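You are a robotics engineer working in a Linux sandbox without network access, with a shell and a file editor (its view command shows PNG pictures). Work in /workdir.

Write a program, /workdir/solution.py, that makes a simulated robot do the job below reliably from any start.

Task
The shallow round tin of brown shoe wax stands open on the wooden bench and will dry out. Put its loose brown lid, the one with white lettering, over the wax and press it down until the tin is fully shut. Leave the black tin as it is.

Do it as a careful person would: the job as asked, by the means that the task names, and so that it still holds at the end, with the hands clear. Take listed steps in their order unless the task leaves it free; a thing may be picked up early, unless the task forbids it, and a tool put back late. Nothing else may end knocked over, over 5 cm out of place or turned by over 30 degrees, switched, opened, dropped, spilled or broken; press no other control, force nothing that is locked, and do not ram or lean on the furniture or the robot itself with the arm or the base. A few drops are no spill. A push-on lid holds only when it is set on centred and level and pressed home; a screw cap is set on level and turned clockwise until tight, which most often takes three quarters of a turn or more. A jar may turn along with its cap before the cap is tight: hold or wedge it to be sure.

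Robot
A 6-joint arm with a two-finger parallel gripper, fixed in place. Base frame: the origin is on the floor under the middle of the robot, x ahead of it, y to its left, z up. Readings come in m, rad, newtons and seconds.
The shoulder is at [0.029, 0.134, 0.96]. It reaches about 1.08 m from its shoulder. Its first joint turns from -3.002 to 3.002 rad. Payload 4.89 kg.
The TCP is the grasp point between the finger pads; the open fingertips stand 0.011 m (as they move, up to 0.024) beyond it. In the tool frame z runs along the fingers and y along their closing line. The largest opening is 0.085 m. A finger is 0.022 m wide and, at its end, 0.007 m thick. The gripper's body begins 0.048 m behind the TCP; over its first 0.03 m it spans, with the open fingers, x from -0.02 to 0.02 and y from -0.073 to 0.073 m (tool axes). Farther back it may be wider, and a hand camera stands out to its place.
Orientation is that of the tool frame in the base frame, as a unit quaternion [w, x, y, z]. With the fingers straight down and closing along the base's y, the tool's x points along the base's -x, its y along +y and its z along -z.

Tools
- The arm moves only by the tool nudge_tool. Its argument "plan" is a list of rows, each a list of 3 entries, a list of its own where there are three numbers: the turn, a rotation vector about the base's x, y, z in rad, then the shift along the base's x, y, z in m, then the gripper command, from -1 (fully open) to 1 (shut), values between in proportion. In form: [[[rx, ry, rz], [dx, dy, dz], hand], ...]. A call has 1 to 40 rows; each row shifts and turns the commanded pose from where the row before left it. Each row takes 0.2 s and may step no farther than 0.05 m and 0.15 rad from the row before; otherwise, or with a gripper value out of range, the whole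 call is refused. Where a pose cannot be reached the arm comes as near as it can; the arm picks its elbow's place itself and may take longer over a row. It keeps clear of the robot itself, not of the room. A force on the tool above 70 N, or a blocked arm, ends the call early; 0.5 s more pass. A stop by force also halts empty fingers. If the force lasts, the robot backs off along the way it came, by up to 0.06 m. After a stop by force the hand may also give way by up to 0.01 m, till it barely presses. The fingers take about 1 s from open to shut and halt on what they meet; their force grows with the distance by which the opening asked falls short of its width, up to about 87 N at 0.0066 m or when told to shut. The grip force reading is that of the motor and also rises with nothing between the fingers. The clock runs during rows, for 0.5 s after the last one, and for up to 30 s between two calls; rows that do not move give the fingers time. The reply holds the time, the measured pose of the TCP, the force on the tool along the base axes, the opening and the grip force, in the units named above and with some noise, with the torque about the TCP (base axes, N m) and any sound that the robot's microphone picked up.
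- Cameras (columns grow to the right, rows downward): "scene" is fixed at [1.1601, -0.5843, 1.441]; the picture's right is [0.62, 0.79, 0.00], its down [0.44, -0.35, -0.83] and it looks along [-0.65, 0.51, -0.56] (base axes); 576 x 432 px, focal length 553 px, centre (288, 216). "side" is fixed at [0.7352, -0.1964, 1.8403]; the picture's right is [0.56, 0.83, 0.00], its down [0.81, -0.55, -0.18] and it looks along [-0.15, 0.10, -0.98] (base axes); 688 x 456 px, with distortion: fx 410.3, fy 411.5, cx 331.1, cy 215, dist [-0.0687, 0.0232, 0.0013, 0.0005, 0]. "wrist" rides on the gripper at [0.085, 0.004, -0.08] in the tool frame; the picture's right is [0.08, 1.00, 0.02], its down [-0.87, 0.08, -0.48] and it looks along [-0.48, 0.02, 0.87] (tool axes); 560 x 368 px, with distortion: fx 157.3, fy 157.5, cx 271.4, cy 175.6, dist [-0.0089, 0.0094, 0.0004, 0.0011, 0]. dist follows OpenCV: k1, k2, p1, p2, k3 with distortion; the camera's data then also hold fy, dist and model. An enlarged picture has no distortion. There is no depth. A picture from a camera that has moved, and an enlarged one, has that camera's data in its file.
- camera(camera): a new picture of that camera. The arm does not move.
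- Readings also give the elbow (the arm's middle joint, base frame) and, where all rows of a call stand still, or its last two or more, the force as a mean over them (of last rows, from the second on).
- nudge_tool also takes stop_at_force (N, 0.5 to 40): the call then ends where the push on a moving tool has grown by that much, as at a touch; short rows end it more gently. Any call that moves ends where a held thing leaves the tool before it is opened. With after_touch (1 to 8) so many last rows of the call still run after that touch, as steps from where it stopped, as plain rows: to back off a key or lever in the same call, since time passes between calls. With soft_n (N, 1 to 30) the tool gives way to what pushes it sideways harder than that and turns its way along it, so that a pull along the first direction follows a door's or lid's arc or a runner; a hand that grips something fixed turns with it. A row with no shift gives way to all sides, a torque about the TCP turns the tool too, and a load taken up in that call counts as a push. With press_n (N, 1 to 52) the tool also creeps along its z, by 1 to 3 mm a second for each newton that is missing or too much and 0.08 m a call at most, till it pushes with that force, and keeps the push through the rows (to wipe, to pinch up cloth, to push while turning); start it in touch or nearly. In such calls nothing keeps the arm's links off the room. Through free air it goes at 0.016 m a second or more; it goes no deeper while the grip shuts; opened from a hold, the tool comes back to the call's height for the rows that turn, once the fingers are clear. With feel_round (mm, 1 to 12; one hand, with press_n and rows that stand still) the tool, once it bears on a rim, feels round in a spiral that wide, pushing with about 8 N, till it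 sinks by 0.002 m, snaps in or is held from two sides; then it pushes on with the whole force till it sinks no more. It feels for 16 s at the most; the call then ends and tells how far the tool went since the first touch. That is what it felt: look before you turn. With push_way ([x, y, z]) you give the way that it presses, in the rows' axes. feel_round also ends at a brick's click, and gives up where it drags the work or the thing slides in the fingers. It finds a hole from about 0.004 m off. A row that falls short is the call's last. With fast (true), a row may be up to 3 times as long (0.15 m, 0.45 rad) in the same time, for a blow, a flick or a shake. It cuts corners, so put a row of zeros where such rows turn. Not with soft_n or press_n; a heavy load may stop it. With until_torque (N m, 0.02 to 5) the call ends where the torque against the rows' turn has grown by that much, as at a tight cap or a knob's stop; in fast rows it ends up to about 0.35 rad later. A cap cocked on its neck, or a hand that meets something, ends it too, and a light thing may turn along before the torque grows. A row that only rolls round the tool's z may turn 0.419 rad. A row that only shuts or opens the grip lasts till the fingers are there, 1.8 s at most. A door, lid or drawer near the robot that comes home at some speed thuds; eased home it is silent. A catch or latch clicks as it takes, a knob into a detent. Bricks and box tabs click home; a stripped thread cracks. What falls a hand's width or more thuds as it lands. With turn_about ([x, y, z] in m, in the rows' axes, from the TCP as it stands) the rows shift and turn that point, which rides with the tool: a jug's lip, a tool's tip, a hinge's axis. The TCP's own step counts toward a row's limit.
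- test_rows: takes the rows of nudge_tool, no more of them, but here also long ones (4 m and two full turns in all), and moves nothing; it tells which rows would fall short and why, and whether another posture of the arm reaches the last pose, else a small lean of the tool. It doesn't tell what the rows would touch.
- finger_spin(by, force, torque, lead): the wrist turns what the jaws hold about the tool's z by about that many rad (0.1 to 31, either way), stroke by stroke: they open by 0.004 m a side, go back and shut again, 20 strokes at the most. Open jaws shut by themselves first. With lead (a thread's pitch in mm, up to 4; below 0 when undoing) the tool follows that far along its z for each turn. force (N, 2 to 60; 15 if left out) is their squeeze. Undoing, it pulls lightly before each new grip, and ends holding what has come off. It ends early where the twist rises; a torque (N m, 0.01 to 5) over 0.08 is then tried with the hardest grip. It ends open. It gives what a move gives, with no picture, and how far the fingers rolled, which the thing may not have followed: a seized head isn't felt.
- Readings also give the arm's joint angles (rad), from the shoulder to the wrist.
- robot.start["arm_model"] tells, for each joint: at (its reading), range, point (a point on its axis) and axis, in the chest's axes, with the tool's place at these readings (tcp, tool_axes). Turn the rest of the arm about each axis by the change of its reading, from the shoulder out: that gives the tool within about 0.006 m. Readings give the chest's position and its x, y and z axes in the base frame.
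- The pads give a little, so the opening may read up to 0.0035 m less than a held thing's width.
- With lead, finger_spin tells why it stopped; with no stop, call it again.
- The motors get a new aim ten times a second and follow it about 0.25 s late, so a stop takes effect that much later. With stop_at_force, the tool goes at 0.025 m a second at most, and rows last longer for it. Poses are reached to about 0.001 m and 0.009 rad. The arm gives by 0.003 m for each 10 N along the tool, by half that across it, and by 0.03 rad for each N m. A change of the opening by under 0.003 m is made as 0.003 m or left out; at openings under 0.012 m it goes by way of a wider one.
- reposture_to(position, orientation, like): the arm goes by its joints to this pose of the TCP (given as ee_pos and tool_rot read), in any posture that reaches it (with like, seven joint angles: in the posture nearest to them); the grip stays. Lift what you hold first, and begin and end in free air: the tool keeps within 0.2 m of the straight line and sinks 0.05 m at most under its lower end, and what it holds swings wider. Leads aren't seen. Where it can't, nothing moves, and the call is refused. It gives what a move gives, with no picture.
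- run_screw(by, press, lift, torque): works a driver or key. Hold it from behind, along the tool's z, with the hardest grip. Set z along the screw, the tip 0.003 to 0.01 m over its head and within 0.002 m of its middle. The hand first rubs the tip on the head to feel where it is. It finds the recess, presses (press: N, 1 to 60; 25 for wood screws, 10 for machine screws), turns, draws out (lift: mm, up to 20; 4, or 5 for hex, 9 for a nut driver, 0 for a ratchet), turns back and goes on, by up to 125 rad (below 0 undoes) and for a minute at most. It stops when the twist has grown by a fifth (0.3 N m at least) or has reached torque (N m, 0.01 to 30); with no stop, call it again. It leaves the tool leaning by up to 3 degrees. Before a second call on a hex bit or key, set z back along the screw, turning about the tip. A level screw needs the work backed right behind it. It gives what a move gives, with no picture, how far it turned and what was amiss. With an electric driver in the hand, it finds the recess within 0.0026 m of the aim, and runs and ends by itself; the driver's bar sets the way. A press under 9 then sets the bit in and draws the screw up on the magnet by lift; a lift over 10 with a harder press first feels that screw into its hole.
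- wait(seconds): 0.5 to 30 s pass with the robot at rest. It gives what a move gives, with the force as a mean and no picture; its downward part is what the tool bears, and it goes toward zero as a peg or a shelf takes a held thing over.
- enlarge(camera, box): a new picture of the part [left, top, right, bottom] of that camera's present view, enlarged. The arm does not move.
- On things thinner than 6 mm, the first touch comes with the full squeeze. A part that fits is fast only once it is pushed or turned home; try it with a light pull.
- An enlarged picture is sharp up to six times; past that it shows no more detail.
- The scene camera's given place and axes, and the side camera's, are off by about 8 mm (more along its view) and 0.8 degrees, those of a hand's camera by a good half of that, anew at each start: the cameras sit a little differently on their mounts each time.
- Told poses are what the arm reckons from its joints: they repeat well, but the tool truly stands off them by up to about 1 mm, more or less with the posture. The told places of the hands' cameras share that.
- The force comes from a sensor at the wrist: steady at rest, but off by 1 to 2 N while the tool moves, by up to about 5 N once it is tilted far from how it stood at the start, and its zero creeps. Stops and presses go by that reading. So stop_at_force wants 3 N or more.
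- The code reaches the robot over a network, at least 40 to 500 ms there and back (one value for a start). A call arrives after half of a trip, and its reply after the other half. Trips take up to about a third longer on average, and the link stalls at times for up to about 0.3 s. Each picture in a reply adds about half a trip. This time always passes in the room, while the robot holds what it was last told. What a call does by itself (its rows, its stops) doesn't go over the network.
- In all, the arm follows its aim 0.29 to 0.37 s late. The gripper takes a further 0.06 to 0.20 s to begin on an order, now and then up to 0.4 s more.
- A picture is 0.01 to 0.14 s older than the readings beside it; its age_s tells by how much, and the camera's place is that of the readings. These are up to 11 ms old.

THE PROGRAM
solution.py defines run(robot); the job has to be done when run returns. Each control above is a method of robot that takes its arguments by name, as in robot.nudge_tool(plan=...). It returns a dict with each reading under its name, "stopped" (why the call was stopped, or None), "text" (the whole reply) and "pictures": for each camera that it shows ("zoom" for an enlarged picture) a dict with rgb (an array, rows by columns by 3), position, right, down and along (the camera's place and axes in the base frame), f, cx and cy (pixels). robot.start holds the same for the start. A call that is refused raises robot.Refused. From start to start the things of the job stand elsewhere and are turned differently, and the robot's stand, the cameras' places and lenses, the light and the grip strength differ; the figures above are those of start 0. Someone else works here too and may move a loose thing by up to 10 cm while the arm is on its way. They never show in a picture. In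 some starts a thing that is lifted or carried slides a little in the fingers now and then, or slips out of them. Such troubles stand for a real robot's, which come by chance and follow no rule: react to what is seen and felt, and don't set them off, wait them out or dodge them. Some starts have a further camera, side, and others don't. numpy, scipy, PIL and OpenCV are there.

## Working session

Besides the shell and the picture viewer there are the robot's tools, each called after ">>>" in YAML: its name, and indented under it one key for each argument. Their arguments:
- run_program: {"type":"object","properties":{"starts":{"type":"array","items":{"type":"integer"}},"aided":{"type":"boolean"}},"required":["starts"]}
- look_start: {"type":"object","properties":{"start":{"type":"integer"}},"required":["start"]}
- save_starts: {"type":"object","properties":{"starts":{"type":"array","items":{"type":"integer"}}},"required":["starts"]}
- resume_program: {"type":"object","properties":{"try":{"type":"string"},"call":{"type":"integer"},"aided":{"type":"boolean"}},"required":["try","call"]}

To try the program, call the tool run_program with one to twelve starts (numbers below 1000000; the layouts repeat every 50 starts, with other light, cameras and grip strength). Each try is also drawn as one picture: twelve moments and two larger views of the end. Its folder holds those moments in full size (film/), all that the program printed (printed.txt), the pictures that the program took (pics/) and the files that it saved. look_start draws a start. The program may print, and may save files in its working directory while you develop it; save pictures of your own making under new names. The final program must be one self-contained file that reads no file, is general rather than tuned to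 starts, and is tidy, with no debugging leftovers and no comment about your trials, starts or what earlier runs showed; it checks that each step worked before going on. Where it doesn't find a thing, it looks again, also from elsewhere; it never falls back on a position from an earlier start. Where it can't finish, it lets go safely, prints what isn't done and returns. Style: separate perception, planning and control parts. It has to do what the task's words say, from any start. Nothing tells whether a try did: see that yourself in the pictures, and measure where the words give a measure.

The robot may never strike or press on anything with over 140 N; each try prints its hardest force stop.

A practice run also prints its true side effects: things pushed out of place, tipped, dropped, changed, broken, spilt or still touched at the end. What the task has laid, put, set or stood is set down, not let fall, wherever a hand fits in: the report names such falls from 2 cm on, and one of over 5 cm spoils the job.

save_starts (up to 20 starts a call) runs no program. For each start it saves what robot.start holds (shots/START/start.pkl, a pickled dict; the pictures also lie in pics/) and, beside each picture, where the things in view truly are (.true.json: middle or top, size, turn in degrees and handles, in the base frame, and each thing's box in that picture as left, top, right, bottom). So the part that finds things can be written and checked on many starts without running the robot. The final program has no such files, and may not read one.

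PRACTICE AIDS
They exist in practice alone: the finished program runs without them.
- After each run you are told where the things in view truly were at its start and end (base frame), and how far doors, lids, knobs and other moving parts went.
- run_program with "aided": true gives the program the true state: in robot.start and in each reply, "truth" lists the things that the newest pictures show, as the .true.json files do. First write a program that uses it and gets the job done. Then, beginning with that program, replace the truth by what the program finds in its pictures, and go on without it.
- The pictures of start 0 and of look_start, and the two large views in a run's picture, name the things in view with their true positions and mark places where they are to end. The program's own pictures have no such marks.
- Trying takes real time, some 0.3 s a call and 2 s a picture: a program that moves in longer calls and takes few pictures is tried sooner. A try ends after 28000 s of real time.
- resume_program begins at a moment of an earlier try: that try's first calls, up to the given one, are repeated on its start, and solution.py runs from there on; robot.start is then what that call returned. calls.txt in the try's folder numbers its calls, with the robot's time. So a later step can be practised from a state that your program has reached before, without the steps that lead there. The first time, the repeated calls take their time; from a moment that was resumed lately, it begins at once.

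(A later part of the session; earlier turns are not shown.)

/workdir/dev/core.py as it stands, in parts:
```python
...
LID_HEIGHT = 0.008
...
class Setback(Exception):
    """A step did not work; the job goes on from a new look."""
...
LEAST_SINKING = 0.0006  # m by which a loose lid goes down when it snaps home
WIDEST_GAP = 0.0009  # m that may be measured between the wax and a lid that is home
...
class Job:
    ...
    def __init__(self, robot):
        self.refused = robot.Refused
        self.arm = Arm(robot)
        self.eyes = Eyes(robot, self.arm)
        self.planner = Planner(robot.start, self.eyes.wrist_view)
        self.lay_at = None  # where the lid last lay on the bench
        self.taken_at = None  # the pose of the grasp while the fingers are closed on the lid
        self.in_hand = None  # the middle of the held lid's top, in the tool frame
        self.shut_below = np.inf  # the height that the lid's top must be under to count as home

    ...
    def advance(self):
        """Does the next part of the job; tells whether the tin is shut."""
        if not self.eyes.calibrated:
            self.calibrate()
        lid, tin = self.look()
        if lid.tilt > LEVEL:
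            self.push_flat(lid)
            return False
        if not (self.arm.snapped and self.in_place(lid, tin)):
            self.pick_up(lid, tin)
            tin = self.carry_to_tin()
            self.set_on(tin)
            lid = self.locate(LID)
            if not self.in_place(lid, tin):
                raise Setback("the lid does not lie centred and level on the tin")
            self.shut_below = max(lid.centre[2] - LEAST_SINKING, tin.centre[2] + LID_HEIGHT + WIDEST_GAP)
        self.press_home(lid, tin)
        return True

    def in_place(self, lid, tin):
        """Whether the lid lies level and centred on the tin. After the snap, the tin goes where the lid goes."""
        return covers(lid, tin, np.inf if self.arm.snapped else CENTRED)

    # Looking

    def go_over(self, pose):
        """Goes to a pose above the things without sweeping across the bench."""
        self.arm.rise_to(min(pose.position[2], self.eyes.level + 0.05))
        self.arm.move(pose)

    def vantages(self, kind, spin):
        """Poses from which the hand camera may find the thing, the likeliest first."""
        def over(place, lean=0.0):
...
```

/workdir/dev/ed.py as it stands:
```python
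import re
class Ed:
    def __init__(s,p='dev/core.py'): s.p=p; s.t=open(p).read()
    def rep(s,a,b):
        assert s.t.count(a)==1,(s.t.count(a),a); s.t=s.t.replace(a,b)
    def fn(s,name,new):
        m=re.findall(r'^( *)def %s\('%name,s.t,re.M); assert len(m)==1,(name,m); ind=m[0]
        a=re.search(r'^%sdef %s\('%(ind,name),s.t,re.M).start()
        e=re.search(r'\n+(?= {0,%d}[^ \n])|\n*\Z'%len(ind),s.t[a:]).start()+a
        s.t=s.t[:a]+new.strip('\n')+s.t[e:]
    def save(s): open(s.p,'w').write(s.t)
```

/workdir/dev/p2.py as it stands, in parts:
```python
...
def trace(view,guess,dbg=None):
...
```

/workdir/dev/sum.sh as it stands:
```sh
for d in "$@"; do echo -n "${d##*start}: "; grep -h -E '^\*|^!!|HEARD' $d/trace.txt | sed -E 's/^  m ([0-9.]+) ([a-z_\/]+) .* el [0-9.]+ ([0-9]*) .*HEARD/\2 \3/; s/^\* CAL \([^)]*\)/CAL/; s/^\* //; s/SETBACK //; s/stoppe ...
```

```bash
cd /workdir && cp dev/core.py solution.py; bash dev/sum.sh runs/055_start248 | tr ';' '\n' | cut -c1-150; tail -75 runs/055_start248/trace.txt | cut -c1-170
```

```text
248: CAL r 34.92 misfit 0.14
LOOK (2.3 -135.2 -6.9) tilt 0.00 tin (708.6 -513.3 888.4)
GRASP lean 7.5 spin -0.00
BESIDE shown 1.00 off -0.06 turn 0.53 t 0.09
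TEST stale 0.075
!!  the lid does not lie centred and level on the tin
LOOK (-2.9 -75.6 -7.8) tilt 0.00 tin (709.4 -512.2 889.0)
GRASP lean 0.0 spin 1.54
BESIDE shown 1.00 off -0.05 turn 1.89 t 0.10
TEST stale 0.06
!!  the lid does not lie centred and level on the tin
!! look/locate the brown lid cannot be measured
!! look/locate the brown lid cannot be measured
LOOK (8.8 -48.9 10.8) tilt 0.19 tin (709.8 -512.7 888.7)
LOOK (16.4 -74.0 -7.1) tilt 0.00 tin (709.4 -512.4 888.2)
GRASP lean 0.0 spin 1.82
BESIDE shown 1.00 off -0.21 turn 1.87 t 0.09
TEST stale 0.048
!!  the lid does not lie centred and level on the tin
!! look/locate the brown lid cannot be measured
!! look/locate the brown lid cannot be measured
LOOK (0.4 0.4 0.3) tilt 0.00 tin (708.8 -513.2 888.4)
GRASP lean 0.0 spin 0.14
!! pick_up the fingers met something beside the lid
LOOK (0.4 0.1 0.2) tilt 0.00 tin (708.7 -512.8 888.4)
GRASP lean 0.0 spin 0.14
!! pick_up the fingers met something beside the lid
!! look/locate the brown lid cannot be measured
!! look/locate the brown lid cannot be measured
LOOK (-11.4 -42.4 5.0) tilt 0.22 tin (709.7 -512.7 889.1)
LOOK (-18.7 -72.8 -7.6) tilt 0.00 tin (709.7 -511.9 888.7)
GRASP lean 0.0 spin 1.40
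BESIDE shown 1.00 off 0.02 turn 1.90 t 0.10
TEST stale 0.033
!! set_on a move was cut short ( 3: the held thing left the tool
 the commanded pose i
LOOK (-0.7 -1.5 7.1) tilt 0.00 tin (701.8 -544.0 889.5)
GRASP lean 0.0 spin -0.00
BESIDE shown 1.00 off -0.08 turn 0.14 t 0.10
BESIDE shown 1.00 off -0.00 turn 3.12 t 0.10
TEST stale 0.02
!! press_home the lid did not snap on
LOOK (0.6 -0.3 6.9) tilt 0.00 tin (710.9 -532.3 889.6)
GRASP lean 0.0
BESIDE shown 1.00 off 0.04 turn 0.14 t 0.10
BESIDE shown 1.00 off -0.07 turn 2.96 t 0.10
press_home  snap

  m 415.4 press_home (712.0 -531.9 920.6) F [-0.6, 1.9, 18.9] o 0.0 22.0 el 0.768   
  m 416.9 press_home (712.1 -532.1 920.6) F [-2.6, 1.4, 23.7] o 0.0 22.3 el 0.764   
  m 418.2 press_home (712.2 -532.2 920.6) F [0.0, 0.1, 28.5] o 0.0 22.8 el 0.768   
  m 419.6 press_home (712.3 -532.2 920.6) F [-0.4, 0.6, 32.1] o 0.0 22.1 el 0.77   
  m 420.9 press_home (712.2 -532.1 920.5) F [1.8, -0.5, 37.0] o 0.0 21.9 el 0.773   
  m 422.2 press_home (712.1 -532.0 920.5) F [1.5, -0.3, 42.0] o 0.0 21.7 el 0.777   
  m 423.6 press_home (712.1 -532.0 920.5) F [1.0, 0.2, 47.0] o 0.0 22.3 el 0.778   
  m 424.9 press_home (712.1 -532.0 920.5) F [0.8, 0.7, 52.2] o 0.0 21.9 el 0.778   
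  m 426.2 press_home (712.1 -532.1 920.4) F [0.4, 1.2, 57.2] o 0.0 22.3 el 0.778   
  m 427.8 press_home (712.2 -532.4 920.7) F [2.6, -0.6, 8.1] o 0.0 21.3 el 0.763   
  m 428.9 press_home (711.6 -531.8 929.2) F [0.3, 0.1, -0.6] o 0.0 25.8 el 0.747   
  m 430.1 press_home (712.3 -531.0 939.3) F [0.8, 0.0, 0.0] o 0.0 25.6 el 0.728   
  m 432.2 press_home (711.7 -531.5 939.2) F [0.5, -0.2, 0.0] o 0.0853 0.0 el 0.726   
!! SETBACK press_home the lid did not snap on
  m 433.4 let_go/release (711.7 -531.5 939.2) F [0.4, -0.3, 0.1] o 0.0853 0.0 el 0.726   
  m 434.5 let_go (711.8 -531.4 939.3) F [0.8, 0.0, -0.2] o 0.0853 0.0 el 0.73   
  m 435.8 look/locate (699.3 -525.2 977.3) F [0.8, 0.1, 0.1] o 0.0853 0.0 el 0.737   
 see 373 look/locate wrist (711.9 -531.7 897.2) -> ('lid', '(712.2 -532.3 897.3)', 0.0, 'tool', '(14.7 0.6 80.0)')
  m 437.7 look/locate (743.1 -441.1 977.6) F [-0.2, -0.2, 0.2] o 0.0853 0.0 el 0.826   
 see 375 look/locate wrist (712.2 -532.3 897.3) -> ('lid', '(711.5 -532.6 896.6)', 0.0, 'tool', '(14.6 95.3 81.4)')
 see 377 look wrist (801.1 -331.1 889.8) -> None
 see 378 look wrist (709.1 -535.1 889.8) -> ('lid', '(711.5 -532.5 896.6)', 0.0, 'tool', '(14.6 95.3 81.4)')
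* LOOK (0.6 -0.3 6.9) tilt 0.00 tin (710.9 -532.3 889.6)
* GRASP lean 0.0 spin 0.00
  m 440.5 pick_up (711.4 -532.9 934.2) F [0.3, 1.2, 0.0] o 0.0853 0.1 el 0.737   
 see 380 pick_up wrist (711.5 -532.6 896.6) -> ('lid', '(712.2 -532.2 897.5)', 0.0, 'tool', '(0.4 -1.0 36.7)')
  m 442.0 pick_up (712.2 -531.7 914.4) F [0.8, 0.1, 0.3] o 0.0853 0.0 el 0.771   
  m 443.8 pick_up (711.5 -532.3 904.7) F [0.3, 0.1, 1.2] o 0.0853 0.0 el 0.801   
  m 445.3 pick_up (711.5 -532.3 905.2) F [0.3, -0.1, 1.7] o 0.0769 26.9 el 0.801   
  m 446.6 pick_up (712.9 -531.8 918.2) F [0.2, 0.5, -0.7] o 0.0769 26.3 el 0.759   
 see 385 pick_up/held_lid wrist (713.5 -531.7 910.4) -> ('lid', '(713.6 -532.0 910.7)', 0.0, 'tool', '(0.7 -0.2 7.5)')
* BESIDE shown 1.00 off 0.04 turn 0.14 t 0.10
  m 448.8 carry_to_tin (677.1 -631.5 918.3) F [0.8, 0.5, 0.0] o 0.0769 26.2 el 0.421   
 see 387 carry_to_tin wrist (710.9 -532.3 889.8) -> ('tin', '(709.4 -512.5 889.2)', 0.0, 'tool', '(-9.9 -122.8 29.4)')
 see 388 carry_to_tin/held_lid wrist (677.8 -631.6 910.8) -> ('lid', '(677.6 -631.8 911.1)', 0.0, 'tool', '(0.6 0.1 7.2)')
* BESIDE shown 1.00 off -0.07 turn 2.96 t 0.10
  m 456.0 carry_to_tin (677.5 -613.1 918.2) F [-0.1, -0.5, 0.1] o 0.0769 26.6 el 0.562   
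 see 390 carry_to_tin wrist (709.4 -512.5 889.8) -> ('tin', '(709.1 -512.7 889.5)', 0.0, 'tool', '(22.7 102.9 28.3)')
 see 391 carry_to_tin/held_lid wrist (677.1 -612.7 911.0) -> ('lid', '(676.5 -612.6 910.8)', 0.0, 'tool', '(1.1 -0.1 7.4)')
  m 458.4 set_on (709.6 -512.8 919.2) F [0.3, 0.1, 0.7] o 0.0769 26.6 el 0.852   
 see 393 set_on/held_lid wrist (708.6 -512.3 911.8) -> ('lid', '(709.2 -512.0 911.8)', 0.0, 'tool', '(0.8 0.5 7.4)')
  m 460.1 set_on (710.0 -513.6 908.3) F [0.1, 0.1, -0.3] o 0.0769 26.7 el 0.864   
  m 461.0 set_on (710.0 -513.4 907.4) F [-0.3, 0.3, 0.4] o 0.0769 26.5 el 0.866   
  m 462.0 set_on (710.2 -513.4 906.3) F [0.5, 0.8, 0.7] o 0.0769 26.7 el 0.867   
  m 462.9 set_on (710.1 -513.5 905.5) F [0.2, 0.4, 0.7] o 0.0769 26.7 el 0.867   
  m 463.8 set_on (710.1 -513.5 905.4) F [0.5, 0.1, 2.5] o 0.0769 26.9 el 0.866   
  m 464.8 set_on (710.0 -513.5 905.3) F [0.3, 0.0, 4.8] o 0.0769 26.7 el 0.867   
  m 465.9 set_on (710.0 -513.4 905.4) F [0.5, 0.4, 1.4] o 0.0769 26.9 el 0.869   
 see 401 set_on/held_lid wrist (709.6 -512.6 898.0) -> ('lid', '(709.7 -513.0 897.8)', 0.0, 'tool', '(0.5 0.2 7.6)')
  m 467.8 set_on/release (710.0 -513.4 905.4) F [0.2, 0.3, 0.5] o 0.0853 0.0 el 0.869   
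  m 468.9 locate (710.0 -513.5 939.8) F [0.2, 0.2, -0.3] o 0.0853 0.0 el 0.812   
  m 475.7 locate (695.7 -504.7 977.5) F [-0.2, 0.1, 0.0] o 0.0853 0.1 el 0.84   
 see 405 locate wrist (709.7 -513.0 897.8) -> ('lid', '(709.9 -513.4 897.4)', 0.0, 'tool', '(16.4 1.2 80.2)')
  m 478.2 press_home (695.7 -504.7 977.5) F [-0.3, 0.1, 0.2] o 0.0 26.0 el 0.84   
  m 479.7 press_home (709.5 -514.0 929.6) F [0.3, 0.0, 0.3] o 0.0 26.2 el 0.834   
  m 481.1 press_home (709.3 -514.0 926.7) F [0.7, -0.3, 0.4] o 0.0 25.6 el 0.84   
  m 482.4 press_home (709.5 -514.1 923.5) F [0.7, 0.4, 0.5] o 0.0 25.5 el 0.845   
  m 483.7 press_home (709.3 -514.2 920.8) F [0.6, 0.6, 0.9] o 0.0 26.0 el 0.848   
  m 485.1 press_home (709.3 -514.2 920.6) F [0.0, 1.1, 6.4] o 0.0 21.8 el 0.848   
  m 486.4 press_home (709.4 -514.1 920.6) F [-1.2, -0.1, 11.5] o 0.0 22.2 el 0.85   
  m 487.7 press_home (709.6 -514.1 920.5) F [-1.8, 0.6, 16.4] o 0.0 21.7 el 0.85   
  m 489.1 press_home (709.6 -514.0 920.5) F [0.7, -0.5, 21.8] o 0.0 21.6 el 0.855   
  m 490.4 press_home (709.6 -513.8 920.5) F [0.4, -0.2, 27.3] o 0.0 22.4 el 0.855   
  m 491.7 press_home (709.8 -513.7 920.5) F [-3.4, 0.5, 32.2] o 0.0 21.9 el 0.853   
  m 493.1 press_home (710.0 -513.6 920.6) F [-1.2, -1.0, 37.5] o 0.0 21.6 el 0.857   
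  m 494.4 press_home (710.2 -513.6 920.6) F [-0.9, 1.4, 42.6] o 0.0 21.7 el 0.857   
  m 495.7 press_home (710.1 -513.6 920.6) F [1.1, 0.1, 47.8] o 0.0 21.8 el 0.862   
  m 497.1 press_home (710.1 -513.6 920.6) F [0.7, 0.7, 53.1] o 0.0 21.6 el 0.862   
  m 498.4 press_home (710.1 -513.5 920.5) F [-0.8, -0.1, 58.2] o 0.0 21.6 el 0.864   
  m 500.0 press_home (710.0 -513.6 920.8) F [2.3, -0.2, 6.6] o 0.0 21.7 el 0.852   
  m 501.1 press_home (709.3 -512.9 929.7) F [0.0, 0.4, -0.1] o 0.0 26.0 el 0.84   HEARD snap
  m 502.2 press_home (710.0 -513.5 939.6) F [-0.2, 0.5, -0.2] o 0.0 25.8 el 0.815   
  m 504.6 press_home (709.8 -513.9 939.7) F [0.5, 0.0, 0.1] o 0.0853 0.0 el 0.806   
  m 505.9 press_home/locate (696.9 -506.9 977.3) F [1.0, 0.8, -0.5] o 0.0853 0.0 el 0.819   
 see 427 press_home/locate wrist (709.9 -513.4 897.4) -> ('lid', '(710.3 -512.8 897.1)', 0.0, 'tool', '(14.8 -0.7 80.2)')
```

```bash
cd /workdir && cat > dev/rest.py <<'E'
import re,glob,sys,numpy as np
for f in sorted(sum((glob.glob(g+'/trace.txt') for g in sys.argv[1:]),[])):
    bench=None; b4=None
    for l in open(f):
        s=re.match(r" see \d+ (\S+) wrist \(\S+ \S+ (\S+)\) -> \('(\w+)', '\((\S+) (\S+) (\S+)\)'",l)
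        if s:
            p=[float(v) for v in s.groups()[3:]]
            if s[1]=='carry_to_tin': level=float(s[2])
            if s[3]=='tin': tin=p
            elif s[1]=='look/locate' and bench is None: bench=p[2]
            elif s[1]=='set_on/held_lid': held=p[2]
            elif s[1]=='locate': b4=p; t=tin; h=held
            elif s[1]=='press_home/locate':
                print('%-14s off %.1f  -tin %.1f -level %.1f -bench %.1f | held -tin %.1f -level %.1f | sank %.1f'%(f.split('/')[1],np.hypot(b4[0]-t[0],b4[1]-t[1]),b4[2]-t[2]-8,b4[2]-level-8,b4[2]-bench-16,h-t[2]-8,h-level-8,b4[2]-p[2]))
E
python3 dev/rest.py 'runs/04[0-8]*' 'runs/05[45]*'
```

```text
042_start1     off 1.3  -tin 1.7 -level 0.5 -bench 0.9 | held -tin 2.1 -level 0.9 | sank 1.1
042_start14    off 1.4  -tin 1.9 -level 0.9 -bench 1.1 | held -tin 2.2 -level 1.2 | sank 1.0
042_start212   off 2.5  -tin 1.9 -level 0.6 -bench 1.3 | held -tin 1.7 -level 0.4 | sank 1.0
042_start224   off 2.5  -tin 2.4 -level 0.7 -bench 1.4 | held -tin 2.9 -level 1.2 | sank 1.1
042_start227   off 0.8  -tin 2.1 -level 0.9 -bench 1.6 | held -tin 2.5 -level 1.3 | sank 1.4
042_start36    off 1.7  -tin 1.9 -level 1.0 -bench 1.7 | held -tin 1.8 -level 0.9 | sank 1.4
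042_start48    off 0.5  -tin 1.6 -level 1.7 -bench 1.4 | held -tin 1.7 -level 1.8 | sank 1.2
042_start49    off 0.3  -tin 2.0 -level 1.6 -bench 1.8 | held -tin 2.3 -level 1.9 | sank 1.5
046_start1     off 1.6  -tin 1.9 -level 0.9 -bench 1.3 | held -tin 1.9 -level 0.9 | sank 1.4
046_start14    off 1.5  -tin 1.9 -level 0.9 -bench 1.0 | held -tin 2.4 -level 1.4 | sank 0.9
046_start212   off 0.5  -tin 1.5 -level 0.8 -bench 1.5 | held -tin 1.3 -level 0.6 | sank 1.4
046_start224   off 0.6  -tin 2.2 -level 1.0 -bench 1.2 | held -tin 2.9 -level 1.7 | sank 1.1
046_start227   off 1.7  -tin 0.6 -level -0.7 -bench 0.0 | held -tin 0.6 -level -0.7 | sank -0.2
046_start36    off 2.5  -tin 2.1 -level 1.1 -bench 1.7 | held -tin 1.8 -level 0.8 | sank 1.2
046_start48    off 1.7  -tin 1.8 -level 1.2 -bench 1.0 | held -tin 2.2 -level 1.6 | sank 0.8
046_start49    off 2.0  -tin 1.8 -level 1.3 -bench 1.5 | held -tin 2.0 -level 1.5 | sank 1.3
047_start1     off 1.8  -tin 1.5 -level 0.5 -bench 1.2 | held -tin 2.0 -level 1.0 | sank 1.1
047_start14    off 1.5  -tin 2.1 -level 1.1 -bench 1.4 | held -tin 2.3 -level 1.3 | sank 1.3
047_start212   off 1.3  -tin 1.9 -level 0.9 -bench 1.4 | held -tin 2.3 -level 1.3 | sank 1.1
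047_start224   off 1.9  -tin 2.2 -level 1.0 -bench 1.7 | held -tin 1.8 -level 0.6 | sank 1.3
047_start227   off 2.1  -tin 1.8 -level 0.7 -bench 1.3 | held -tin 1.8 -level 0.7 | sank 1.3
047_start36    off 2.2  -tin 2.0 -level 1.0 -bench 1.5 | held -tin 2.0 -level 1.0 | sank 1.5
047_start48    off 2.2  -tin 1.8 -level 1.4 -bench 1.0 | held -tin 1.7 -level 1.3 | sank 1.3
047_start49    off 1.2  -tin 1.5 -level 1.1 -bench 1.2 | held -tin 1.7 -level 1.3 | sank 1.2
048_start1     off 0.4  -tin 1.9 -level 0.7 -bench 1.4 | held -tin 2.5 -level 1.3 | sank 1.3
048_start14    off 0.3  -tin 2.1 -level 1.2 -bench 1.4 | held -tin 2.0 -level 1.1 | sank 1.4
048_start15    off 0.4  -tin 1.9 -level 0.9 -bench 1.4 | held -tin 1.8 -level 0.8 | sank 1.3
048_start205   off 0.4  -tin 2.0 -level 1.3 -bench 1.8 | held -tin 2.1 -level 1.4 | sank 1.3
048_start212   off 0.5  -tin 1.9 -level 0.8 -bench 1.3 | held -tin 1.9 -level 0.8 | sank 1.1
048_start22    off 1.3  -tin 1.1 -level 0.5 -bench 1.5 | held -tin 1.4 -level 0.8 | sank 1.3
048_start224   off 1.0  -tin 2.2 -level 0.7 -bench 1.4 | held -tin 2.3 -level 0.8 | sank 1.2
048_start227   off 0.1  -tin 2.1 -level 0.7 -bench 1.4 | held -tin 2.4 -level 1.0 | sank 1.3
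048_start36    off 0.5  -tin 1.8 -level 0.9 -bench 1.5 | held -tin 2.0 -level 1.1 | sank 1.1
048_start48    off 1.1  -tin 1.7 -level 1.4 -bench 1.2 | held -tin 1.9 -level 1.6 | sank 0.9
048_start49    off 0.5  -tin 1.9 -level 1.5 -bench 1.4 | held -tin 2.6 -level 2.2 | sank 1.5
048_start99    off 0.3  -tin 0.9 -level 0.5 -bench 1.4 | held -tin 1.0 -level 0.6 | sank 1.1
054_start205   off 0.4  -tin 1.9 -level 0.9 -bench 1.8 | held -tin 1.9 -level 0.9 | sank 1.2
054_start215   off 0.6  -tin 2.2 -level 1.3 -bench 1.4 | held -tin 2.3 -level 1.4 | sank 1.4
054_start248   off 1.2  -tin 1.7 -level 0.9 -bench 1.2 | held -tin 1.7 -level 0.9 | sank 1.2
054_start28    off 0.6  -tin 1.9 -level 1.3 -bench 1.2 | held -tin 1.9 -level 1.3 | sank 0.9
054_start302   off 0.8  -tin 2.1 -level 0.7 -bench 1.5 | held -tin 2.6 -level 1.2 | sank 1.2
054_start308   off 0.8  -tin 2.0 -level 1.4 -bench 1.9 | held -tin 1.7 -level 1.1 | sank 1.6
054_start311   off 1.1  -tin 2.0 -level 0.7 -bench 1.3 | held -tin 1.8 -level 0.5 | sank 1.1
054_start317   off 0.5  -tin 2.2 -level 0.2 -bench 1.1 | held -tin 2.6 -level 0.6 | sank 1.2
054_start322   off 1.1  -tin 1.7 -level 0.5 -bench 1.3 | held -tin 2.6 -level 1.4 | sank 1.5
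054_start333   off 0.5  -tin 2.1 -level 1.3 -bench 1.2 | held -tin 2.4 -level 1.6 | sank 1.5
055_start19    off 0.4  -tin 1.7 -level 0.9 -bench 1.5 | held -tin 1.9 -level 1.1 | sank 1.5
055_start248   off 1.1  -tin -0.1 -level -0.4 -bench -0.2 | held -tin 0.3 -level 0.0 | sank 0.3
055_start26    off 0.9  -tin 1.2 -level 1.0 -bench 1.4 | held -tin 1.4 -level 1.2 | sank 1.2
055_start28    off 0.6  -tin 1.6 -level 1.3 -bench 1.5 | held -tin 1.8 -level 1.5 | sank 1.1
055_start322   off 1.2  -tin 1.3 -level 0.5 -bench 1.2 | held -tin 1.4 -level 0.6 | sank 1.3
```

```bash
cd /workdir && python3 - <<'E'
import sys; sys.path.insert(0,'dev')
from ed import Ed
e=Ed()
e.rep('''            if not self.in_place(lid, tin):
                raise Setback("the lid does not lie centred and level on the tin")
            self.shut_below = max(lid.centre[2] - LEAST_SINKING, tin.centre[2] + LID_HEIGHT + WIDEST_GAP)
''','''            self.check_seat(lid, tin)
''')
e.rep('''    # Looking
''','''    def check_seat(self, lid, tin):
        """Checks that the lid is fit to be pressed, and notes how low it then has to go.

        A centred lid rides on the rim until it snaps. If it seems to have sunk without a snap, the tin may
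        have shifted unseen under it, so it is set on once more.
        """
        if not self.in_place(lid, tin):
            raise Setback("the lid does not lie centred and level on the tin")
        home = tin.centre[2] + LID_HEIGHT + WIDEST_GAP
        if lid.centre[2] < home and not (self.arm.snapped or self.reseated):
            self.reseated = True
            raise Setback("the lid does not ride on the tin's rim")
        self.shut_below = max(lid.centre[2] - LEAST_SINKING, home)

    # Looking
''')
e.rep('''        self.shut_below = np.inf  #''','''        self.reseated = False
        self.shut_below = np.inf  #''')
e.save()
E
cp dev/core.py solution.py; cp dev/core.py dev/final_v10.py; awk 'length>120' solution.py; python3 -c "import solution"; grep -nE "open\(|print|truth|pickle" solution.py
```

```text
961:    print(f"Not done: the brown tin is not shut, as {problem}." if problem else "The brown tin is shut.")
```

>>> run_program:
  starts: [400,401,402,403,404,405,406,407,408,409,410,411]

```text
start 400: the program ran to its end; ended at 85 s after 65 calls; force stops 0; side effects: none; picture: runs/056_start400/film.png
truly, at the start (base frame, m): shoe wax tin middle [0.829, -0.195, 0.886], turned 52.0 degrees
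truly, at the end (base frame, m): shoe wax tin middle [0.83, -0.195, 0.886], turned 52.0 degrees; wax tin lid middle [0.83, -0.195, 0.898], turned -81.0 degrees; wax tin lid middle [0.875, -0.066, 0.898], turned -96.0 degrees; shoe wax tin middle [0.875, -0.066, 0.886], turned -96.0 degrees; tea towel middle [1.137, -0.054, 0.879], its own corners [[1.032, 0.148, 0.884], [0.999, -0.205, 0.882], [1.225, -0.244, 0.882], [1.259, 0.109, 0.879]], 100% lying open; checked napkin middle [1.13, -0.421, 0.878], its own corners [[1.007, -0.285, 0.878], [0.994, -0.545, 0.879], [1.254, -0.557, 0.878], [1.266, -0.298, 0.878]], 100% lying open
The brown tin is shut.

start 401: the program ran to its end; ended at 83 s after 74 calls; force stops 0; side effects: none; picture: runs/056_start401/film.png
truly, at the start (base frame, m): shoe wax tin middle [0.79, -0.389, 0.887], turned -44.0 degrees
truly, at the end (base frame, m): shoe wax tin middle [0.791, -0.388, 0.887], turned -45.0 degrees; wax tin lid middle [0.791, -0.388, 0.899], turned -66.0 degrees; wax tin lid middle [0.854, -0.264, 0.899], turned -92.0 degrees; shoe wax tin middle [0.854, -0.264, 0.887], turned -92.0 degrees; checked napkin middle [1.142, -0.35, 0.879], its own corners [[1.009, -0.223, 0.879], [1.015, -0.483, 0.879], [1.275, -0.477, 0.879], [1.269, -0.217, 0.879]], 100% lying open; flannel middle [1.089, -0.681, 0.882], its own corners [[1.001, -0.568, 0.882], [0.976, -0.763, 0.882], [1.172, -0.79, 0.883], [1.197, -0.594, 0.882]], 100% lying open
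The brown tin is shut.

start 402: the program ran to its end; ended at 82 s after 64 calls; force stops 0; side effects: none; picture: runs/056_start402/film.png
truly, at the start (base frame, m): shoe wax tin middle [0.898, -0.099, 0.894], turned 171.0 degrees
truly, at the end (base frame, m): shoe wax tin middle [0.898, -0.1, 0.894], turned 171.0 degrees; wax tin lid middle [0.898, -0.1, 0.906], turned -84.0 degrees; wax tin lid middle [0.826, 0.125, 0.906], turned -88.0 degrees; shoe wax tin middle [0.826, 0.125, 0.894], turned -88.0 degrees; tea towel middle [1.089, 0.034, 0.887], its own corners [[0.958, 0.22, 0.892], [0.972, -0.134, 0.89], [1.202, -0.143, 0.89], [1.189, 0.212, 0.887]], 100% lying open; checked napkin middle [1.132, -0.331, 0.886], its own corners [[0.991, -0.212, 0.886], [1.013, -0.471, 0.887], [1.272, -0.449, 0.886], [1.25, -0.19, 0.886]], 100% lying open; clothes peg jaw middle [1.25, -0.058, 0.897], turned to -0.0 degrees (shut 0.0, open 19.0); clothes peg middle [1.259, -0.055, 0.897], turned -87.0 degrees; clothes peg jaw middle [1.247, 0.021, 0.897], turned to -0.0 degrees (shut 0.0, open 19.0); clothes peg middle [1.256, 0.024, 0.897], turned -87.0 degrees; clothes peg middle [1.274, -0.054, 0.897], turned 94.0 degrees; clothes peg jaw middle [1.284, -0.051, 0.897], turned to -0.0 degrees (shut 0.0, open 19.0); clothes peg jaw middle [1.272, 0.022, 0.897], turned to -0.0 degrees (shut 0.0, open 19.0); clothes peg middle [1.245, 0.103, 0.897], turned 92.0 degrees; clothes peg middle [1.281, 0.025, 0.897], turned -89.0 degrees; clothes peg middle [1.299, -0.053, 0.897], turned 93.0 degrees
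truly, parts that move: clothes peg jaw turns from 0 (shut) to 19 (open) degrees: -0 at the start, -0 to -0 on the way, -0 at the end; clothes peg jaw turns from 0 (shut) to 19 (open) degrees: -0 at the start, -0 to -0 on the way, -0 at the end; clothes peg jaw turns from 0 (shut) to 19 (open) degrees: -0 at the start, -0 to -0 on the way, -0 at the end; clothes peg jaw turns from 0 (shut) to 19 (open) degrees: -0 at the start, -0 to -0 on the way, -0 at the end; clothes peg jaw turns from 0 (shut) to 19 (open) degrees: -0 at the start, -0 to -0 on the way, -0 at the end
The brown tin is shut.

start 403: the program ran to its end; ended at 82 s after 69 calls; force stops 0; side effects: none; picture: runs/056_start403/film.png
truly, at the start (base frame, m): shoe wax tin middle [0.822, -0.039, 0.879], turned 153.0 degrees
truly, at the end (base frame, m): shoe wax tin middle [0.902, 0.02, 0.879], turned 153.0 degrees; wax tin lid middle [0.902, 0.02, 0.891], turned -68.0 degrees; wax tin lid middle [0.838, 0.152, 0.891], turned -87.0 degrees; shoe wax tin middle [0.838, 0.152, 0.879], turned -87.0 degrees; tea towel middle [1.102, 0.091, 0.872], its own corners [[0.967, 0.274, 0.877], [0.989, -0.079, 0.875], [1.218, -0.083, 0.874], [1.198, 0.271, 0.872]], 100% lying open; powder scoop middle [0.933, 0.383, 0.882], turned -76.0 degrees; checked napkin middle [1.152, -0.273, 0.871], its own corners [[1.009, -0.157, 0.871], [1.037, -0.416, 0.871], [1.295, -0.388, 0.871], [1.267, -0.13, 0.871]], 100% lying open
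The brown tin is shut.

start 404: the program ran to its end; ended at 83 s after 69 calls; force stops 0; side effects: none; picture: runs/056_start404/film.png
truly, at the start (base frame, m): shoe wax tin middle [0.95, -0.342, 0.896], turned -147.0 degrees
truly, at the end (base frame, m): shoe wax tin middle [0.951, -0.342, 0.896], turned -147.0 degrees; wax tin lid middle [0.951, -0.342, 0.908], turned -64.0 degrees; wax tin lid middle [0.871, -0.224, 0.908], turned -86.0 degrees; shoe wax tin middle [0.871, -0.224, 0.896], turned -86.0 degrees; checked napkin middle [1.165, -0.281, 0.888], its own corners [[1.021, -0.167, 0.888], [1.052, -0.425, 0.889], [1.31, -0.394, 0.888], [1.279, -0.136, 0.888]], 100% lying open; flannel middle [1.145, -0.615, 0.891], its own corners [[1.046, -0.511, 0.891], [1.04, -0.708, 0.891], [1.238, -0.715, 0.892], [1.244, -0.518, 0.891]], 100% lying open
The brown tin is shut.

start 405: the program ran to its end; ended at 88 s after 65 calls; force stops 0; side effects: none; picture: runs/056_start405/film.png
truly, at the start (base frame, m): shoe wax tin middle [0.839, -0.271, 0.886], turned 9.0 degrees; wax tin lid middle [0.801, -0.452, 0.882], turned -94.0 degrees; wax tin lid middle [0.839, -0.132, 0.898], turned -86.0 degrees; shoe wax tin middle [0.839, -0.132, 0.886], turned -86.0 degrees
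truly, at the end (base frame, m): shoe wax tin middle [0.84, -0.271, 0.886], turned 9.0 degrees; wax tin lid middle [0.84, -0.271, 0.898], turned -82.0 degrees; wax tin lid middle [0.839, -0.132, 0.898], turned -86.0 degrees; shoe wax tin middle [0.839, -0.132, 0.886], turned -86.0 degrees; checked napkin middle [1.138, -0.259, 0.878], its own corners [[0.993, -0.145, 0.878], [1.024, -0.403, 0.878], [1.282, -0.373, 0.878], [1.252, -0.114, 0.878]], 100% lying open; flannel middle [1.117, -0.593, 0.881], its own corners [[1.018, -0.489, 0.881], [1.011, -0.686, 0.881], [1.21, -0.693, 0.882], [1.216, -0.497, 0.88]], 100% lying open
The brown tin is shut.

start 406: the program ran to its end; ended at 98 s after 65 calls; force stops 0; side effects: none; picture: runs/056_start406/film.png
truly, at the start (base frame, m): shoe wax tin middle [0.935, -0.115, 0.897], turned 83.0 degrees; wax tin lid middle [0.904, 0.045, 0.91], turned -89.0 degrees; shoe wax tin middle [0.904, 0.045, 0.897], turned -89.0 degrees; wax tin lid middle [0.844, -0.281, 0.893], turned -72.0 degrees
truly, at the end (base frame, m): shoe wax tin middle [0.936, -0.115, 0.897], turned 83.0 degrees; wax tin lid middle [0.936, -0.115, 0.91], turned -60.0 degrees; wax tin lid middle [0.904, 0.045, 0.91], turned -89.0 degrees; shoe wax tin middle [0.904, 0.045, 0.897], turned -89.0 degrees; tea towel middle [1.164, 0.013, 0.891], its own corners [[1.037, 0.202, 0.895], [1.043, -0.152, 0.893], [1.272, -0.166, 0.893], [1.268, 0.188, 0.89]], 100% lying open; checked napkin middle [1.197, -0.353, 0.89], its own corners [[1.06, -0.231, 0.89], [1.075, -0.49, 0.89], [1.335, -0.474, 0.89], [1.319, -0.215, 0.89]], 100% lying open
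The brown tin is shut.

start 407: the program ran to its end; ended at 83 s after 65 calls; force stops 0; side effects: none; picture: runs/056_start407/film.png
truly, at the start (base frame, m): shoe wax tin middle [0.908, -0.445, 0.879], turned 152.0 degrees
truly, at the end (base frame, m): shoe wax tin middle [0.909, -0.445, 0.879], turned 152.0 degrees; wax tin lid middle [0.909, -0.445, 0.891], turned -97.0 degrees; wax tin lid middle [0.895, -0.244, 0.891], turned -95.0 degrees; shoe wax tin middle [0.895, -0.244, 0.879], turned -95.0 degrees; checked napkin middle [1.167, -0.445, 0.871], its own corners [[1.043, -0.31, 0.871], [1.033, -0.57, 0.871], [1.292, -0.58, 0.871], [1.302, -0.32, 0.871]], 100% lying open; flannel middle [1.095, -0.772, 0.874], its own corners [[1.013, -0.654, 0.874], [0.976, -0.847, 0.874], [1.171, -0.886, 0.875], [1.208, -0.692, 0.874]], 100% lying open
The brown tin is shut.

start 408: the program ran to its end; ended at 95 s after 67 calls; force stops 0; side effects: none; picture: runs/056_start408/film.png
truly, at the start (base frame, m): shoe wax tin middle [0.843, 0.088, 0.897], turned -38.0 degrees
truly, at the end (base frame, m): shoe wax tin middle [0.843, 0.088, 0.897], turned -38.0 degrees; wax tin lid middle [0.843, 0.088, 0.909], turned -63.0 degrees; wax tin lid middle [0.893, 0.194, 0.909], turned -87.0 degrees; shoe wax tin middle [0.893, 0.194, 0.897], turned -87.0 degrees; tea towel middle [1.157, 0.125, 0.89], its own corners [[1.023, 0.308, 0.894], [1.044, -0.045, 0.892], [1.273, -0.05, 0.892], [1.254, 0.304, 0.89]], 100% lying open; powder scoop middle [1.006, 0.401, 0.9], turned -121.0 degrees; washing powder tub middle [1.137, 0.399, 0.939], turned -94.0 degrees
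The brown tin is shut.

start 409: the program ran to its end; ended at 91 s after 65 calls; force stops 0; side effects: none; picture: runs/056_start409/film.png
truly, at the start (base frame, m): shoe wax tin middle [0.761, -0.336, 0.896], turned 24.0 degrees
truly, at the end (base frame, m): shoe wax tin middle [0.761, -0.336, 0.896], turned 24.0 degrees; wax tin lid middle [0.761, -0.336, 0.908], turned -80.0 degrees; wax tin lid middle [0.817, -0.177, 0.908], turned -91.0 degrees; shoe wax tin middle [0.817, -0.177, 0.896], turned -91.0 degrees; checked napkin middle [1.102, -0.404, 0.889], its own corners [[0.968, -0.279, 0.889], [0.976, -0.538, 0.889], [1.236, -0.53, 0.889], [1.228, -0.27, 0.889]], 100% lying open
The brown tin is shut.

start 410: the program ran to its end; ended at 73 s after 65 calls; force stops 0; side effects: none; picture: runs/056_start410/film.png
truly, at the start (base frame, m): shoe wax tin middle [0.871, -0.252, 0.894], turned 83.0 degrees
truly, at the end (base frame, m): shoe wax tin middle [0.871, -0.251, 0.894], turned 83.0 degrees; wax tin lid middle [0.871, -0.251, 0.906], turned -76.0 degrees; wax tin lid middle [0.899, -0.129, 0.906], turned -86.0 degrees; shoe wax tin middle [0.899, -0.129, 0.894], turned -86.0 degrees; checked napkin middle [1.199, -0.248, 0.886], its own corners [[1.053, -0.136, 0.886], [1.087, -0.394, 0.886], [1.344, -0.361, 0.886], [1.311, -0.103, 0.886]], 100% lying open
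The brown tin is shut.

start 411: the program ran to its end; ended at 86 s after 65 calls; force stops 0; side effects: none; picture: runs/056_start411/film.png
truly, at the start (base frame, m): shoe wax tin middle [0.997, -0.097, 0.884], turned -88.0 degrees
truly, at the end (base frame, m): shoe wax tin middle [0.997, -0.096, 0.884], turned -88.0 degrees; wax tin lid middle [0.997, -0.096, 0.896], turned -76.0 degrees; wax tin lid middle [0.92, 0.059, 0.896], turned -93.0 degrees; shoe wax tin middle [0.92, 0.059, 0.884], turned -93.0 degrees; tea towel middle [1.175, -0.036, 0.877], its own corners [[1.061, 0.161, 0.882], [1.044, -0.193, 0.88], [1.272, -0.222, 0.88], [1.29, 0.132, 0.877]], 100% lying open; powder scoop middle [1.053, 0.238, 0.888], turned -51.0 degrees; clothes peg jaw middle [1.327, -0.141, 0.887], turned to -0.0 degrees (shut 0.0, open 19.0); checked napkin middle [1.186, -0.403, 0.876], its own corners [[1.056, -0.273, 0.876], [1.055, -0.533, 0.877], [1.315, -0.533, 0.876], [1.316, -0.273, 0.876]], 100% lying open; washing powder tub middle [1.178, 0.252, 0.926], turned -103.0 degrees
truly, parts that move: clothes peg jaw turns from 0 (shut) to 19 (open) degrees: -0 at the start, -0 to -0 on the way, -0 at the end
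The brown tin is shut.
```

>>> run_program:
  starts: [412,414,415,417,419,422,423,425,426,427,428,429]

```text
start 412: the program ran to its end; ended at 84 s after 65 calls; force stops 0; side effects: none; picture: runs/057_start412/film.png
truly, at the start (base frame, m): shoe wax tin middle [0.804, -0.24, 0.888], turned -5.0 degrees
truly, at the end (base frame, m): shoe wax tin middle [0.804, -0.24, 0.888], turned -5.0 degrees; wax tin lid middle [0.804, -0.24, 0.9], turned -55.0 degrees; wax tin lid middle [0.9, -0.044, 0.9], turned -95.0 degrees; shoe wax tin middle [0.9, -0.044, 0.888], turned -95.0 degrees; checked napkin middle [1.16, -0.399, 0.88], its own corners [[1.034, -0.265, 0.88], [1.025, -0.525, 0.88], [1.285, -0.534, 0.88], [1.294, -0.274, 0.88]], 100% lying open; tea towel middle [1.162, -0.032, 0.881], its own corners [[1.054, 0.168, 0.886], [1.025, -0.185, 0.884], [1.252, -0.221, 0.884], [1.282, 0.132, 0.881]], 100% lying open
The brown tin is shut.

start 414: the program ran to its end; ended at 96 s after 66 calls; force stops 0; side effects: none; picture: runs/057_start414/film.png
truly, at the start (base frame, m): shoe wax tin middle [0.95, -0.358, 0.892], turned -165.0 degrees
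truly, at the end (base frame, m): shoe wax tin middle [0.95, -0.359, 0.892], turned -165.0 degrees; wax tin lid middle [0.95, -0.359, 0.904], turned -53.0 degrees; checked napkin middle [1.167, -0.384, 0.885], its own corners [[1.037, -0.254, 0.885], [1.038, -0.514, 0.885], [1.298, -0.514, 0.885], [1.297, -0.254, 0.885]], 100% lying open; wax tin lid middle [0.895, -0.03, 0.904], turned -93.0 degrees; shoe wax tin middle [0.895, -0.03, 0.892], turned -93.0 degrees; flannel middle [1.108, -0.714, 0.887], its own corners [[1.022, -0.599, 0.887], [0.993, -0.793, 0.887], [1.189, -0.824, 0.888], [1.218, -0.629, 0.887]], 100% lying open; tea towel middle [1.156, -0.016, 0.885], its own corners [[1.04, 0.179, 0.89], [1.025, -0.174, 0.888], [1.253, -0.202, 0.888], [1.27, 0.152, 0.885]], 100% lying open
The brown tin is shut.

start 415: the program ran to its end; ended at 109 s after 69 calls; force stops 0; side effects: none; picture: runs/057_start415/film.png
truly, at the start (base frame, m): shoe wax tin middle [1.0, -0.187, 0.893], turned 69.0 degrees
truly, at the end (base frame, m): shoe wax tin middle [1.0, -0.187, 0.893], turned 69.0 degrees; wax tin lid middle [1.0, -0.187, 0.905], turned -91.0 degrees; wax tin lid middle [0.957, -0.011, 0.905], turned -84.0 degrees; shoe wax tin middle [0.957, -0.011, 0.893], turned -84.0 degrees; checked napkin middle [1.231, -0.251, 0.885], its own corners [[1.081, -0.144, 0.885], [1.124, -0.401, 0.885], [1.38, -0.358, 0.885], [1.338, -0.102, 0.885]], 100% lying open; tea towel middle [1.16, 0.109, 0.886], its own corners [[1.014, 0.284, 0.891], [1.057, -0.067, 0.889], [1.286, -0.058, 0.889], [1.245, 0.294, 0.886]], 100% lying open; clothes peg middle [1.336, 0.034, 0.896], turned -83.0 degrees
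truly, parts that move: clothes peg jaw turns from 0 (shut) to 19 (open) degrees: -0 at the start, -0 to -0 on the way, -0 at the end; clothes peg jaw turns from 0 (shut) to 19 (open) degrees: -0 at the start, -0 to -0 on the way, -0 at the end; clothes peg jaw turns from 0 (shut) to 19 (open) degrees: -0 at the start, -0 to -0 on the way, -0 at the end
The brown tin is shut.

start 417: the program ran to its end; ended at 95 s after 65 calls; force stops 0; side effects: none; picture: runs/057_start417/film.png
truly, at the start (base frame, m): shoe wax tin middle [0.864, -0.281, 0.878], turned -97.0 degrees; wax tin lid middle [0.844, -0.1, 0.891], turned -95.0 degrees; shoe wax tin middle [0.844, -0.1, 0.878], turned -95.0 degrees
truly, at the end (base frame, m): shoe wax tin middle [0.864, -0.281, 0.878], turned -97.0 degrees; wax tin lid middle [0.864, -0.281, 0.891], turned -96.0 degrees; wax tin lid middle [0.844, -0.1, 0.891], turned -95.0 degrees; shoe wax tin middle [0.844, -0.1, 0.878], turned -95.0 degrees; checked napkin middle [1.101, -0.463, 0.871], its own corners [[0.977, -0.328, 0.871], [0.966, -0.587, 0.871], [1.225, -0.598, 0.871], [1.236, -0.339, 0.871]], 100% lying open; tea towel middle [1.106, -0.095, 0.871], its own corners [[0.999, 0.105, 0.876], [0.968, -0.247, 0.874], [1.195, -0.286, 0.874], [1.227, 0.068, 0.871]], 100% lying open
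The brown tin is shut.

start 419: the program ran to its end; ended at 71 s after 63 calls; force stops 0; side effects: none; picture: runs/057_start419/film.png
truly, at the start (base frame, m): shoe wax tin middle [0.759, -0.214, 0.887], turned -56.0 degrees; wax tin lid middle [0.774, -0.431, 0.883], turned -104.0 degrees
truly, at the end (base frame, m): shoe wax tin middle [0.759, -0.215, 0.887], turned -56.0 degrees; wax tin lid middle [0.759, -0.215, 0.899], turned -82.0 degrees; wax tin lid middle [0.835, -0.105, 0.899], turned -90.0 degrees; shoe wax tin middle [0.835, -0.105, 0.887], turned -90.0 degrees; checked napkin middle [1.125, -0.326, 0.879], its own corners [[0.988, -0.202, 0.879], [1.002, -0.462, 0.88], [1.262, -0.449, 0.879], [1.248, -0.189, 0.879]], 100% lying open; tea towel middle [1.095, 0.041, 0.88], its own corners [[0.97, 0.231, 0.885], [0.972, -0.123, 0.883], [1.202, -0.14, 0.883], [1.2, 0.215, 0.88]], 100% lying open
The brown tin is shut.

start 422: the program ran to its end; ended at 104 s after 70 calls; force stops 0; side effects: none; picture: runs/057_start422/film.png
truly, at the start (base frame, m): shoe wax tin middle [0.751, 0.439, 0.888], turned 44.0 degrees; wax tin lid middle [0.654, 0.336, 0.884], turned -45.0 degrees
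truly, at the end (base frame, m): shoe wax tin middle [0.75, 0.44, 0.888], turned 44.0 degrees; wax tin lid middle [0.752, 0.438, 0.9], turned 39.0 degrees; flannel middle [0.918, 0.485, 0.883], its own corners [[0.775, 0.5, 0.883], [0.898, 0.346, 0.883], [1.054, 0.469, 0.884], [0.93, 0.623, 0.883]], 100% lying open; checked napkin middle [0.716, 0.752, 0.88], its own corners [[0.532, 0.745, 0.88], [0.724, 0.569, 0.881], [0.9, 0.76, 0.88], [0.709, 0.936, 0.88]], 100% lying open; wax tin lid middle [0.446, 0.614, 0.9], turned -46.0 degrees; shoe wax tin middle [0.446, 0.614, 0.888], turned -46.0 degrees; dosing cup middle [1.008, 0.664, 0.911], turned -82.0 degrees; sponge middle [1.081, 0.55, 0.896]; scrubbing brush middle [1.052, 0.237, 0.9], turned -58.0 degrees; soap cube middle [1.142, 0.292, 0.913], turned 35.0 degrees
The brown tin is shut.

start 423: the program ran to its end; ended at 79 s after 65 calls; force stops 0; side effects: none; picture: runs/057_start423/film.png
truly, at the start (base frame, m): shoe wax tin middle [0.902, -0.55, 0.888], turned -154.0 degrees
truly, at the end (base frame, m): shoe wax tin middle [0.902, -0.55, 0.888], turned -154.0 degrees; wax tin lid middle [0.902, -0.55, 0.9], turned -77.0 degrees; flannel middle [1.062, -0.73, 0.883], its own corners [[0.972, -0.618, 0.883], [0.949, -0.813, 0.883], [1.146, -0.837, 0.884], [1.169, -0.642, 0.883]], 100% lying open; checked napkin middle [1.11, -0.398, 0.88], its own corners [[0.976, -0.273, 0.88], [0.985, -0.533, 0.88], [1.245, -0.524, 0.88], [1.235, -0.264, 0.88]], 100% lying open; wax tin lid middle [0.823, -0.236, 0.9], turned -91.0 degrees; shoe wax tin middle [0.823, -0.236, 0.888], turned -91.0 degrees; dosing cup middle [1.255, -0.667, 0.911], turned -46.0 degrees
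The brown tin is shut.

start 425: the program ran to its end; ended at 84 s after 73 calls; force stops 0; side effects: none; picture: runs/057_start425/film.png
truly, at the start (base frame, m): shoe wax tin middle [0.966, -0.376, 0.889], turned -174.0 degrees
truly, at the end (base frame, m): shoe wax tin middle [0.965, -0.377, 0.889], turned -174.0 degrees; wax tin lid middle [0.965, -0.377, 0.901], turned -74.0 degrees; checked napkin middle [1.164, -0.362, 0.881], its own corners [[1.034, -0.231, 0.881], [1.033, -0.491, 0.881], [1.293, -0.492, 0.881], [1.294, -0.232, 0.881]], 100% lying open; wax tin lid middle [0.86, -0.074, 0.901], turned -93.0 degrees; shoe wax tin middle [0.86, -0.074, 0.889], turned -93.0 degrees; flannel middle [1.103, -0.691, 0.884], its own corners [[1.017, -0.576, 0.884], [0.987, -0.77, 0.884], [1.183, -0.802, 0.885], [1.213, -0.607, 0.884]], 100% lying open; tea towel middle [1.155, 0.006, 0.882], its own corners [[1.04, 0.202, 0.887], [1.023, -0.151, 0.885], [1.251, -0.181, 0.885], [1.27, 0.173, 0.882]], 100% lying open
The brown tin is shut.

start 426: the program ran to its end; ended at 70 s after 63 calls; force stops 0; side effects: none; picture: runs/057_start426/film.png
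truly, at the start (base frame, m): shoe wax tin middle [0.771, -0.027, 0.894], turned -94.0 degrees; wax tin lid middle [0.847, 0.076, 0.906], turned -92.0 degrees; shoe wax tin middle [0.847, 0.076, 0.894], turned -92.0 degrees
truly, at the end (base frame, m): shoe wax tin middle [0.77, -0.026, 0.894], turned -94.0 degrees; wax tin lid middle [0.77, -0.026, 0.906], turned -60.0 degrees; wax tin lid middle [0.847, 0.076, 0.906], turned -92.0 degrees; shoe wax tin middle [0.847, 0.076, 0.894], turned -92.0 degrees; tea towel middle [1.104, -0.031, 0.887], its own corners [[0.985, 0.163, 0.892], [0.976, -0.19, 0.89], [1.204, -0.215, 0.889], [1.215, 0.14, 0.887]], 100% lying open; powder scoop middle [0.983, 0.288, 0.897], turned -43.0 degrees
The brown tin is shut.

start 427: the program ran to its end; ended at 81 s after 65 calls; force stops 0; side effects: none; picture: runs/057_start427/film.png
truly, at the start (base frame, m): shoe wax tin middle [0.787, -0.041, 0.886], turned -108.0 degrees
truly, at the end (base frame, m): shoe wax tin middle [0.787, -0.042, 0.886], turned -108.0 degrees; wax tin lid middle [0.787, -0.042, 0.898], turned -58.0 degrees; wax tin lid middle [0.855, 0.128, 0.898], turned -84.0 degrees; shoe wax tin middle [0.855, 0.128, 0.886], turned -84.0 degrees; tea towel middle [1.113, 0.162, 0.879], its own corners [[0.969, 0.338, 0.884], [1.007, -0.013, 0.882], [1.237, -0.007, 0.882], [1.2, 0.346, 0.879]], 100% lying open; checked napkin middle [1.18, -0.199, 0.878], its own corners [[1.031, -0.091, 0.878], [1.071, -0.347, 0.879], [1.328, -0.308, 0.878], [1.288, -0.051, 0.878]], 100% lying open
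The brown tin is shut.

start 428: the program ran to its end; ended at 117 s after 81 calls; force stops 0; side effects: none; picture: runs/057_start428/film.png
truly, at the start (base frame, m): shoe wax tin middle [0.85, -0.561, 0.879], turned -38.0 degrees; wax tin lid middle [0.8, -0.27, 0.891], turned -95.0 degrees; shoe wax tin middle [0.8, -0.27, 0.879], turned -95.0 degrees
truly, at the end (base frame, m): shoe wax tin middle [0.85, -0.561, 0.879], turned -38.0 degrees; wax tin lid middle [0.85, -0.561, 0.891], turned -87.0 degrees; wax tin lid middle [0.8, -0.27, 0.891], turned -95.0 degrees; shoe wax tin middle [0.8, -0.27, 0.879], turned -95.0 degrees; checked napkin middle [1.076, -0.438, 0.871], its own corners [[0.951, -0.304, 0.871], [0.941, -0.563, 0.871], [1.201, -0.573, 0.871], [1.211, -0.313, 0.871]], 100% lying open; flannel middle [1.004, -0.765, 0.874], its own corners [[0.922, -0.647, 0.874], [0.885, -0.841, 0.874], [1.08, -0.879, 0.875], [1.117, -0.685, 0.874]], 100% lying open; dosing cup middle [1.165, -0.687, 0.902], turned -147.0 degrees
The brown tin is shut.

start 429: the program ran to its end; ended at 83 s after 63 calls; force stops 0; side effects: none; picture: runs/057_start429/film.png
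truly, at the start (base frame, m): shoe wax tin middle [0.912, -0.467, 0.89], turned 54.0 degrees
truly, at the end (base frame, m): shoe wax tin middle [0.913, -0.467, 0.89], turned 54.0 degrees; wax tin lid middle [0.913, -0.467, 0.902], turned -79.0 degrees; wax tin lid middle [0.891, -0.206, 0.902], turned -96.0 degrees; shoe wax tin middle [0.891, -0.206, 0.89], turned -96.0 degrees; checked napkin middle [1.159, -0.421, 0.882], its own corners [[1.037, -0.285, 0.882], [1.023, -0.544, 0.883], [1.282, -0.558, 0.882], [1.296, -0.299, 0.882]], 100% lying open; flannel middle [1.082, -0.747, 0.885], its own corners [[1.002, -0.628, 0.885], [0.962, -0.82, 0.885], [1.156, -0.862, 0.886], [1.196, -0.669, 0.885]], 100% lying open
The brown tin is shut.
```

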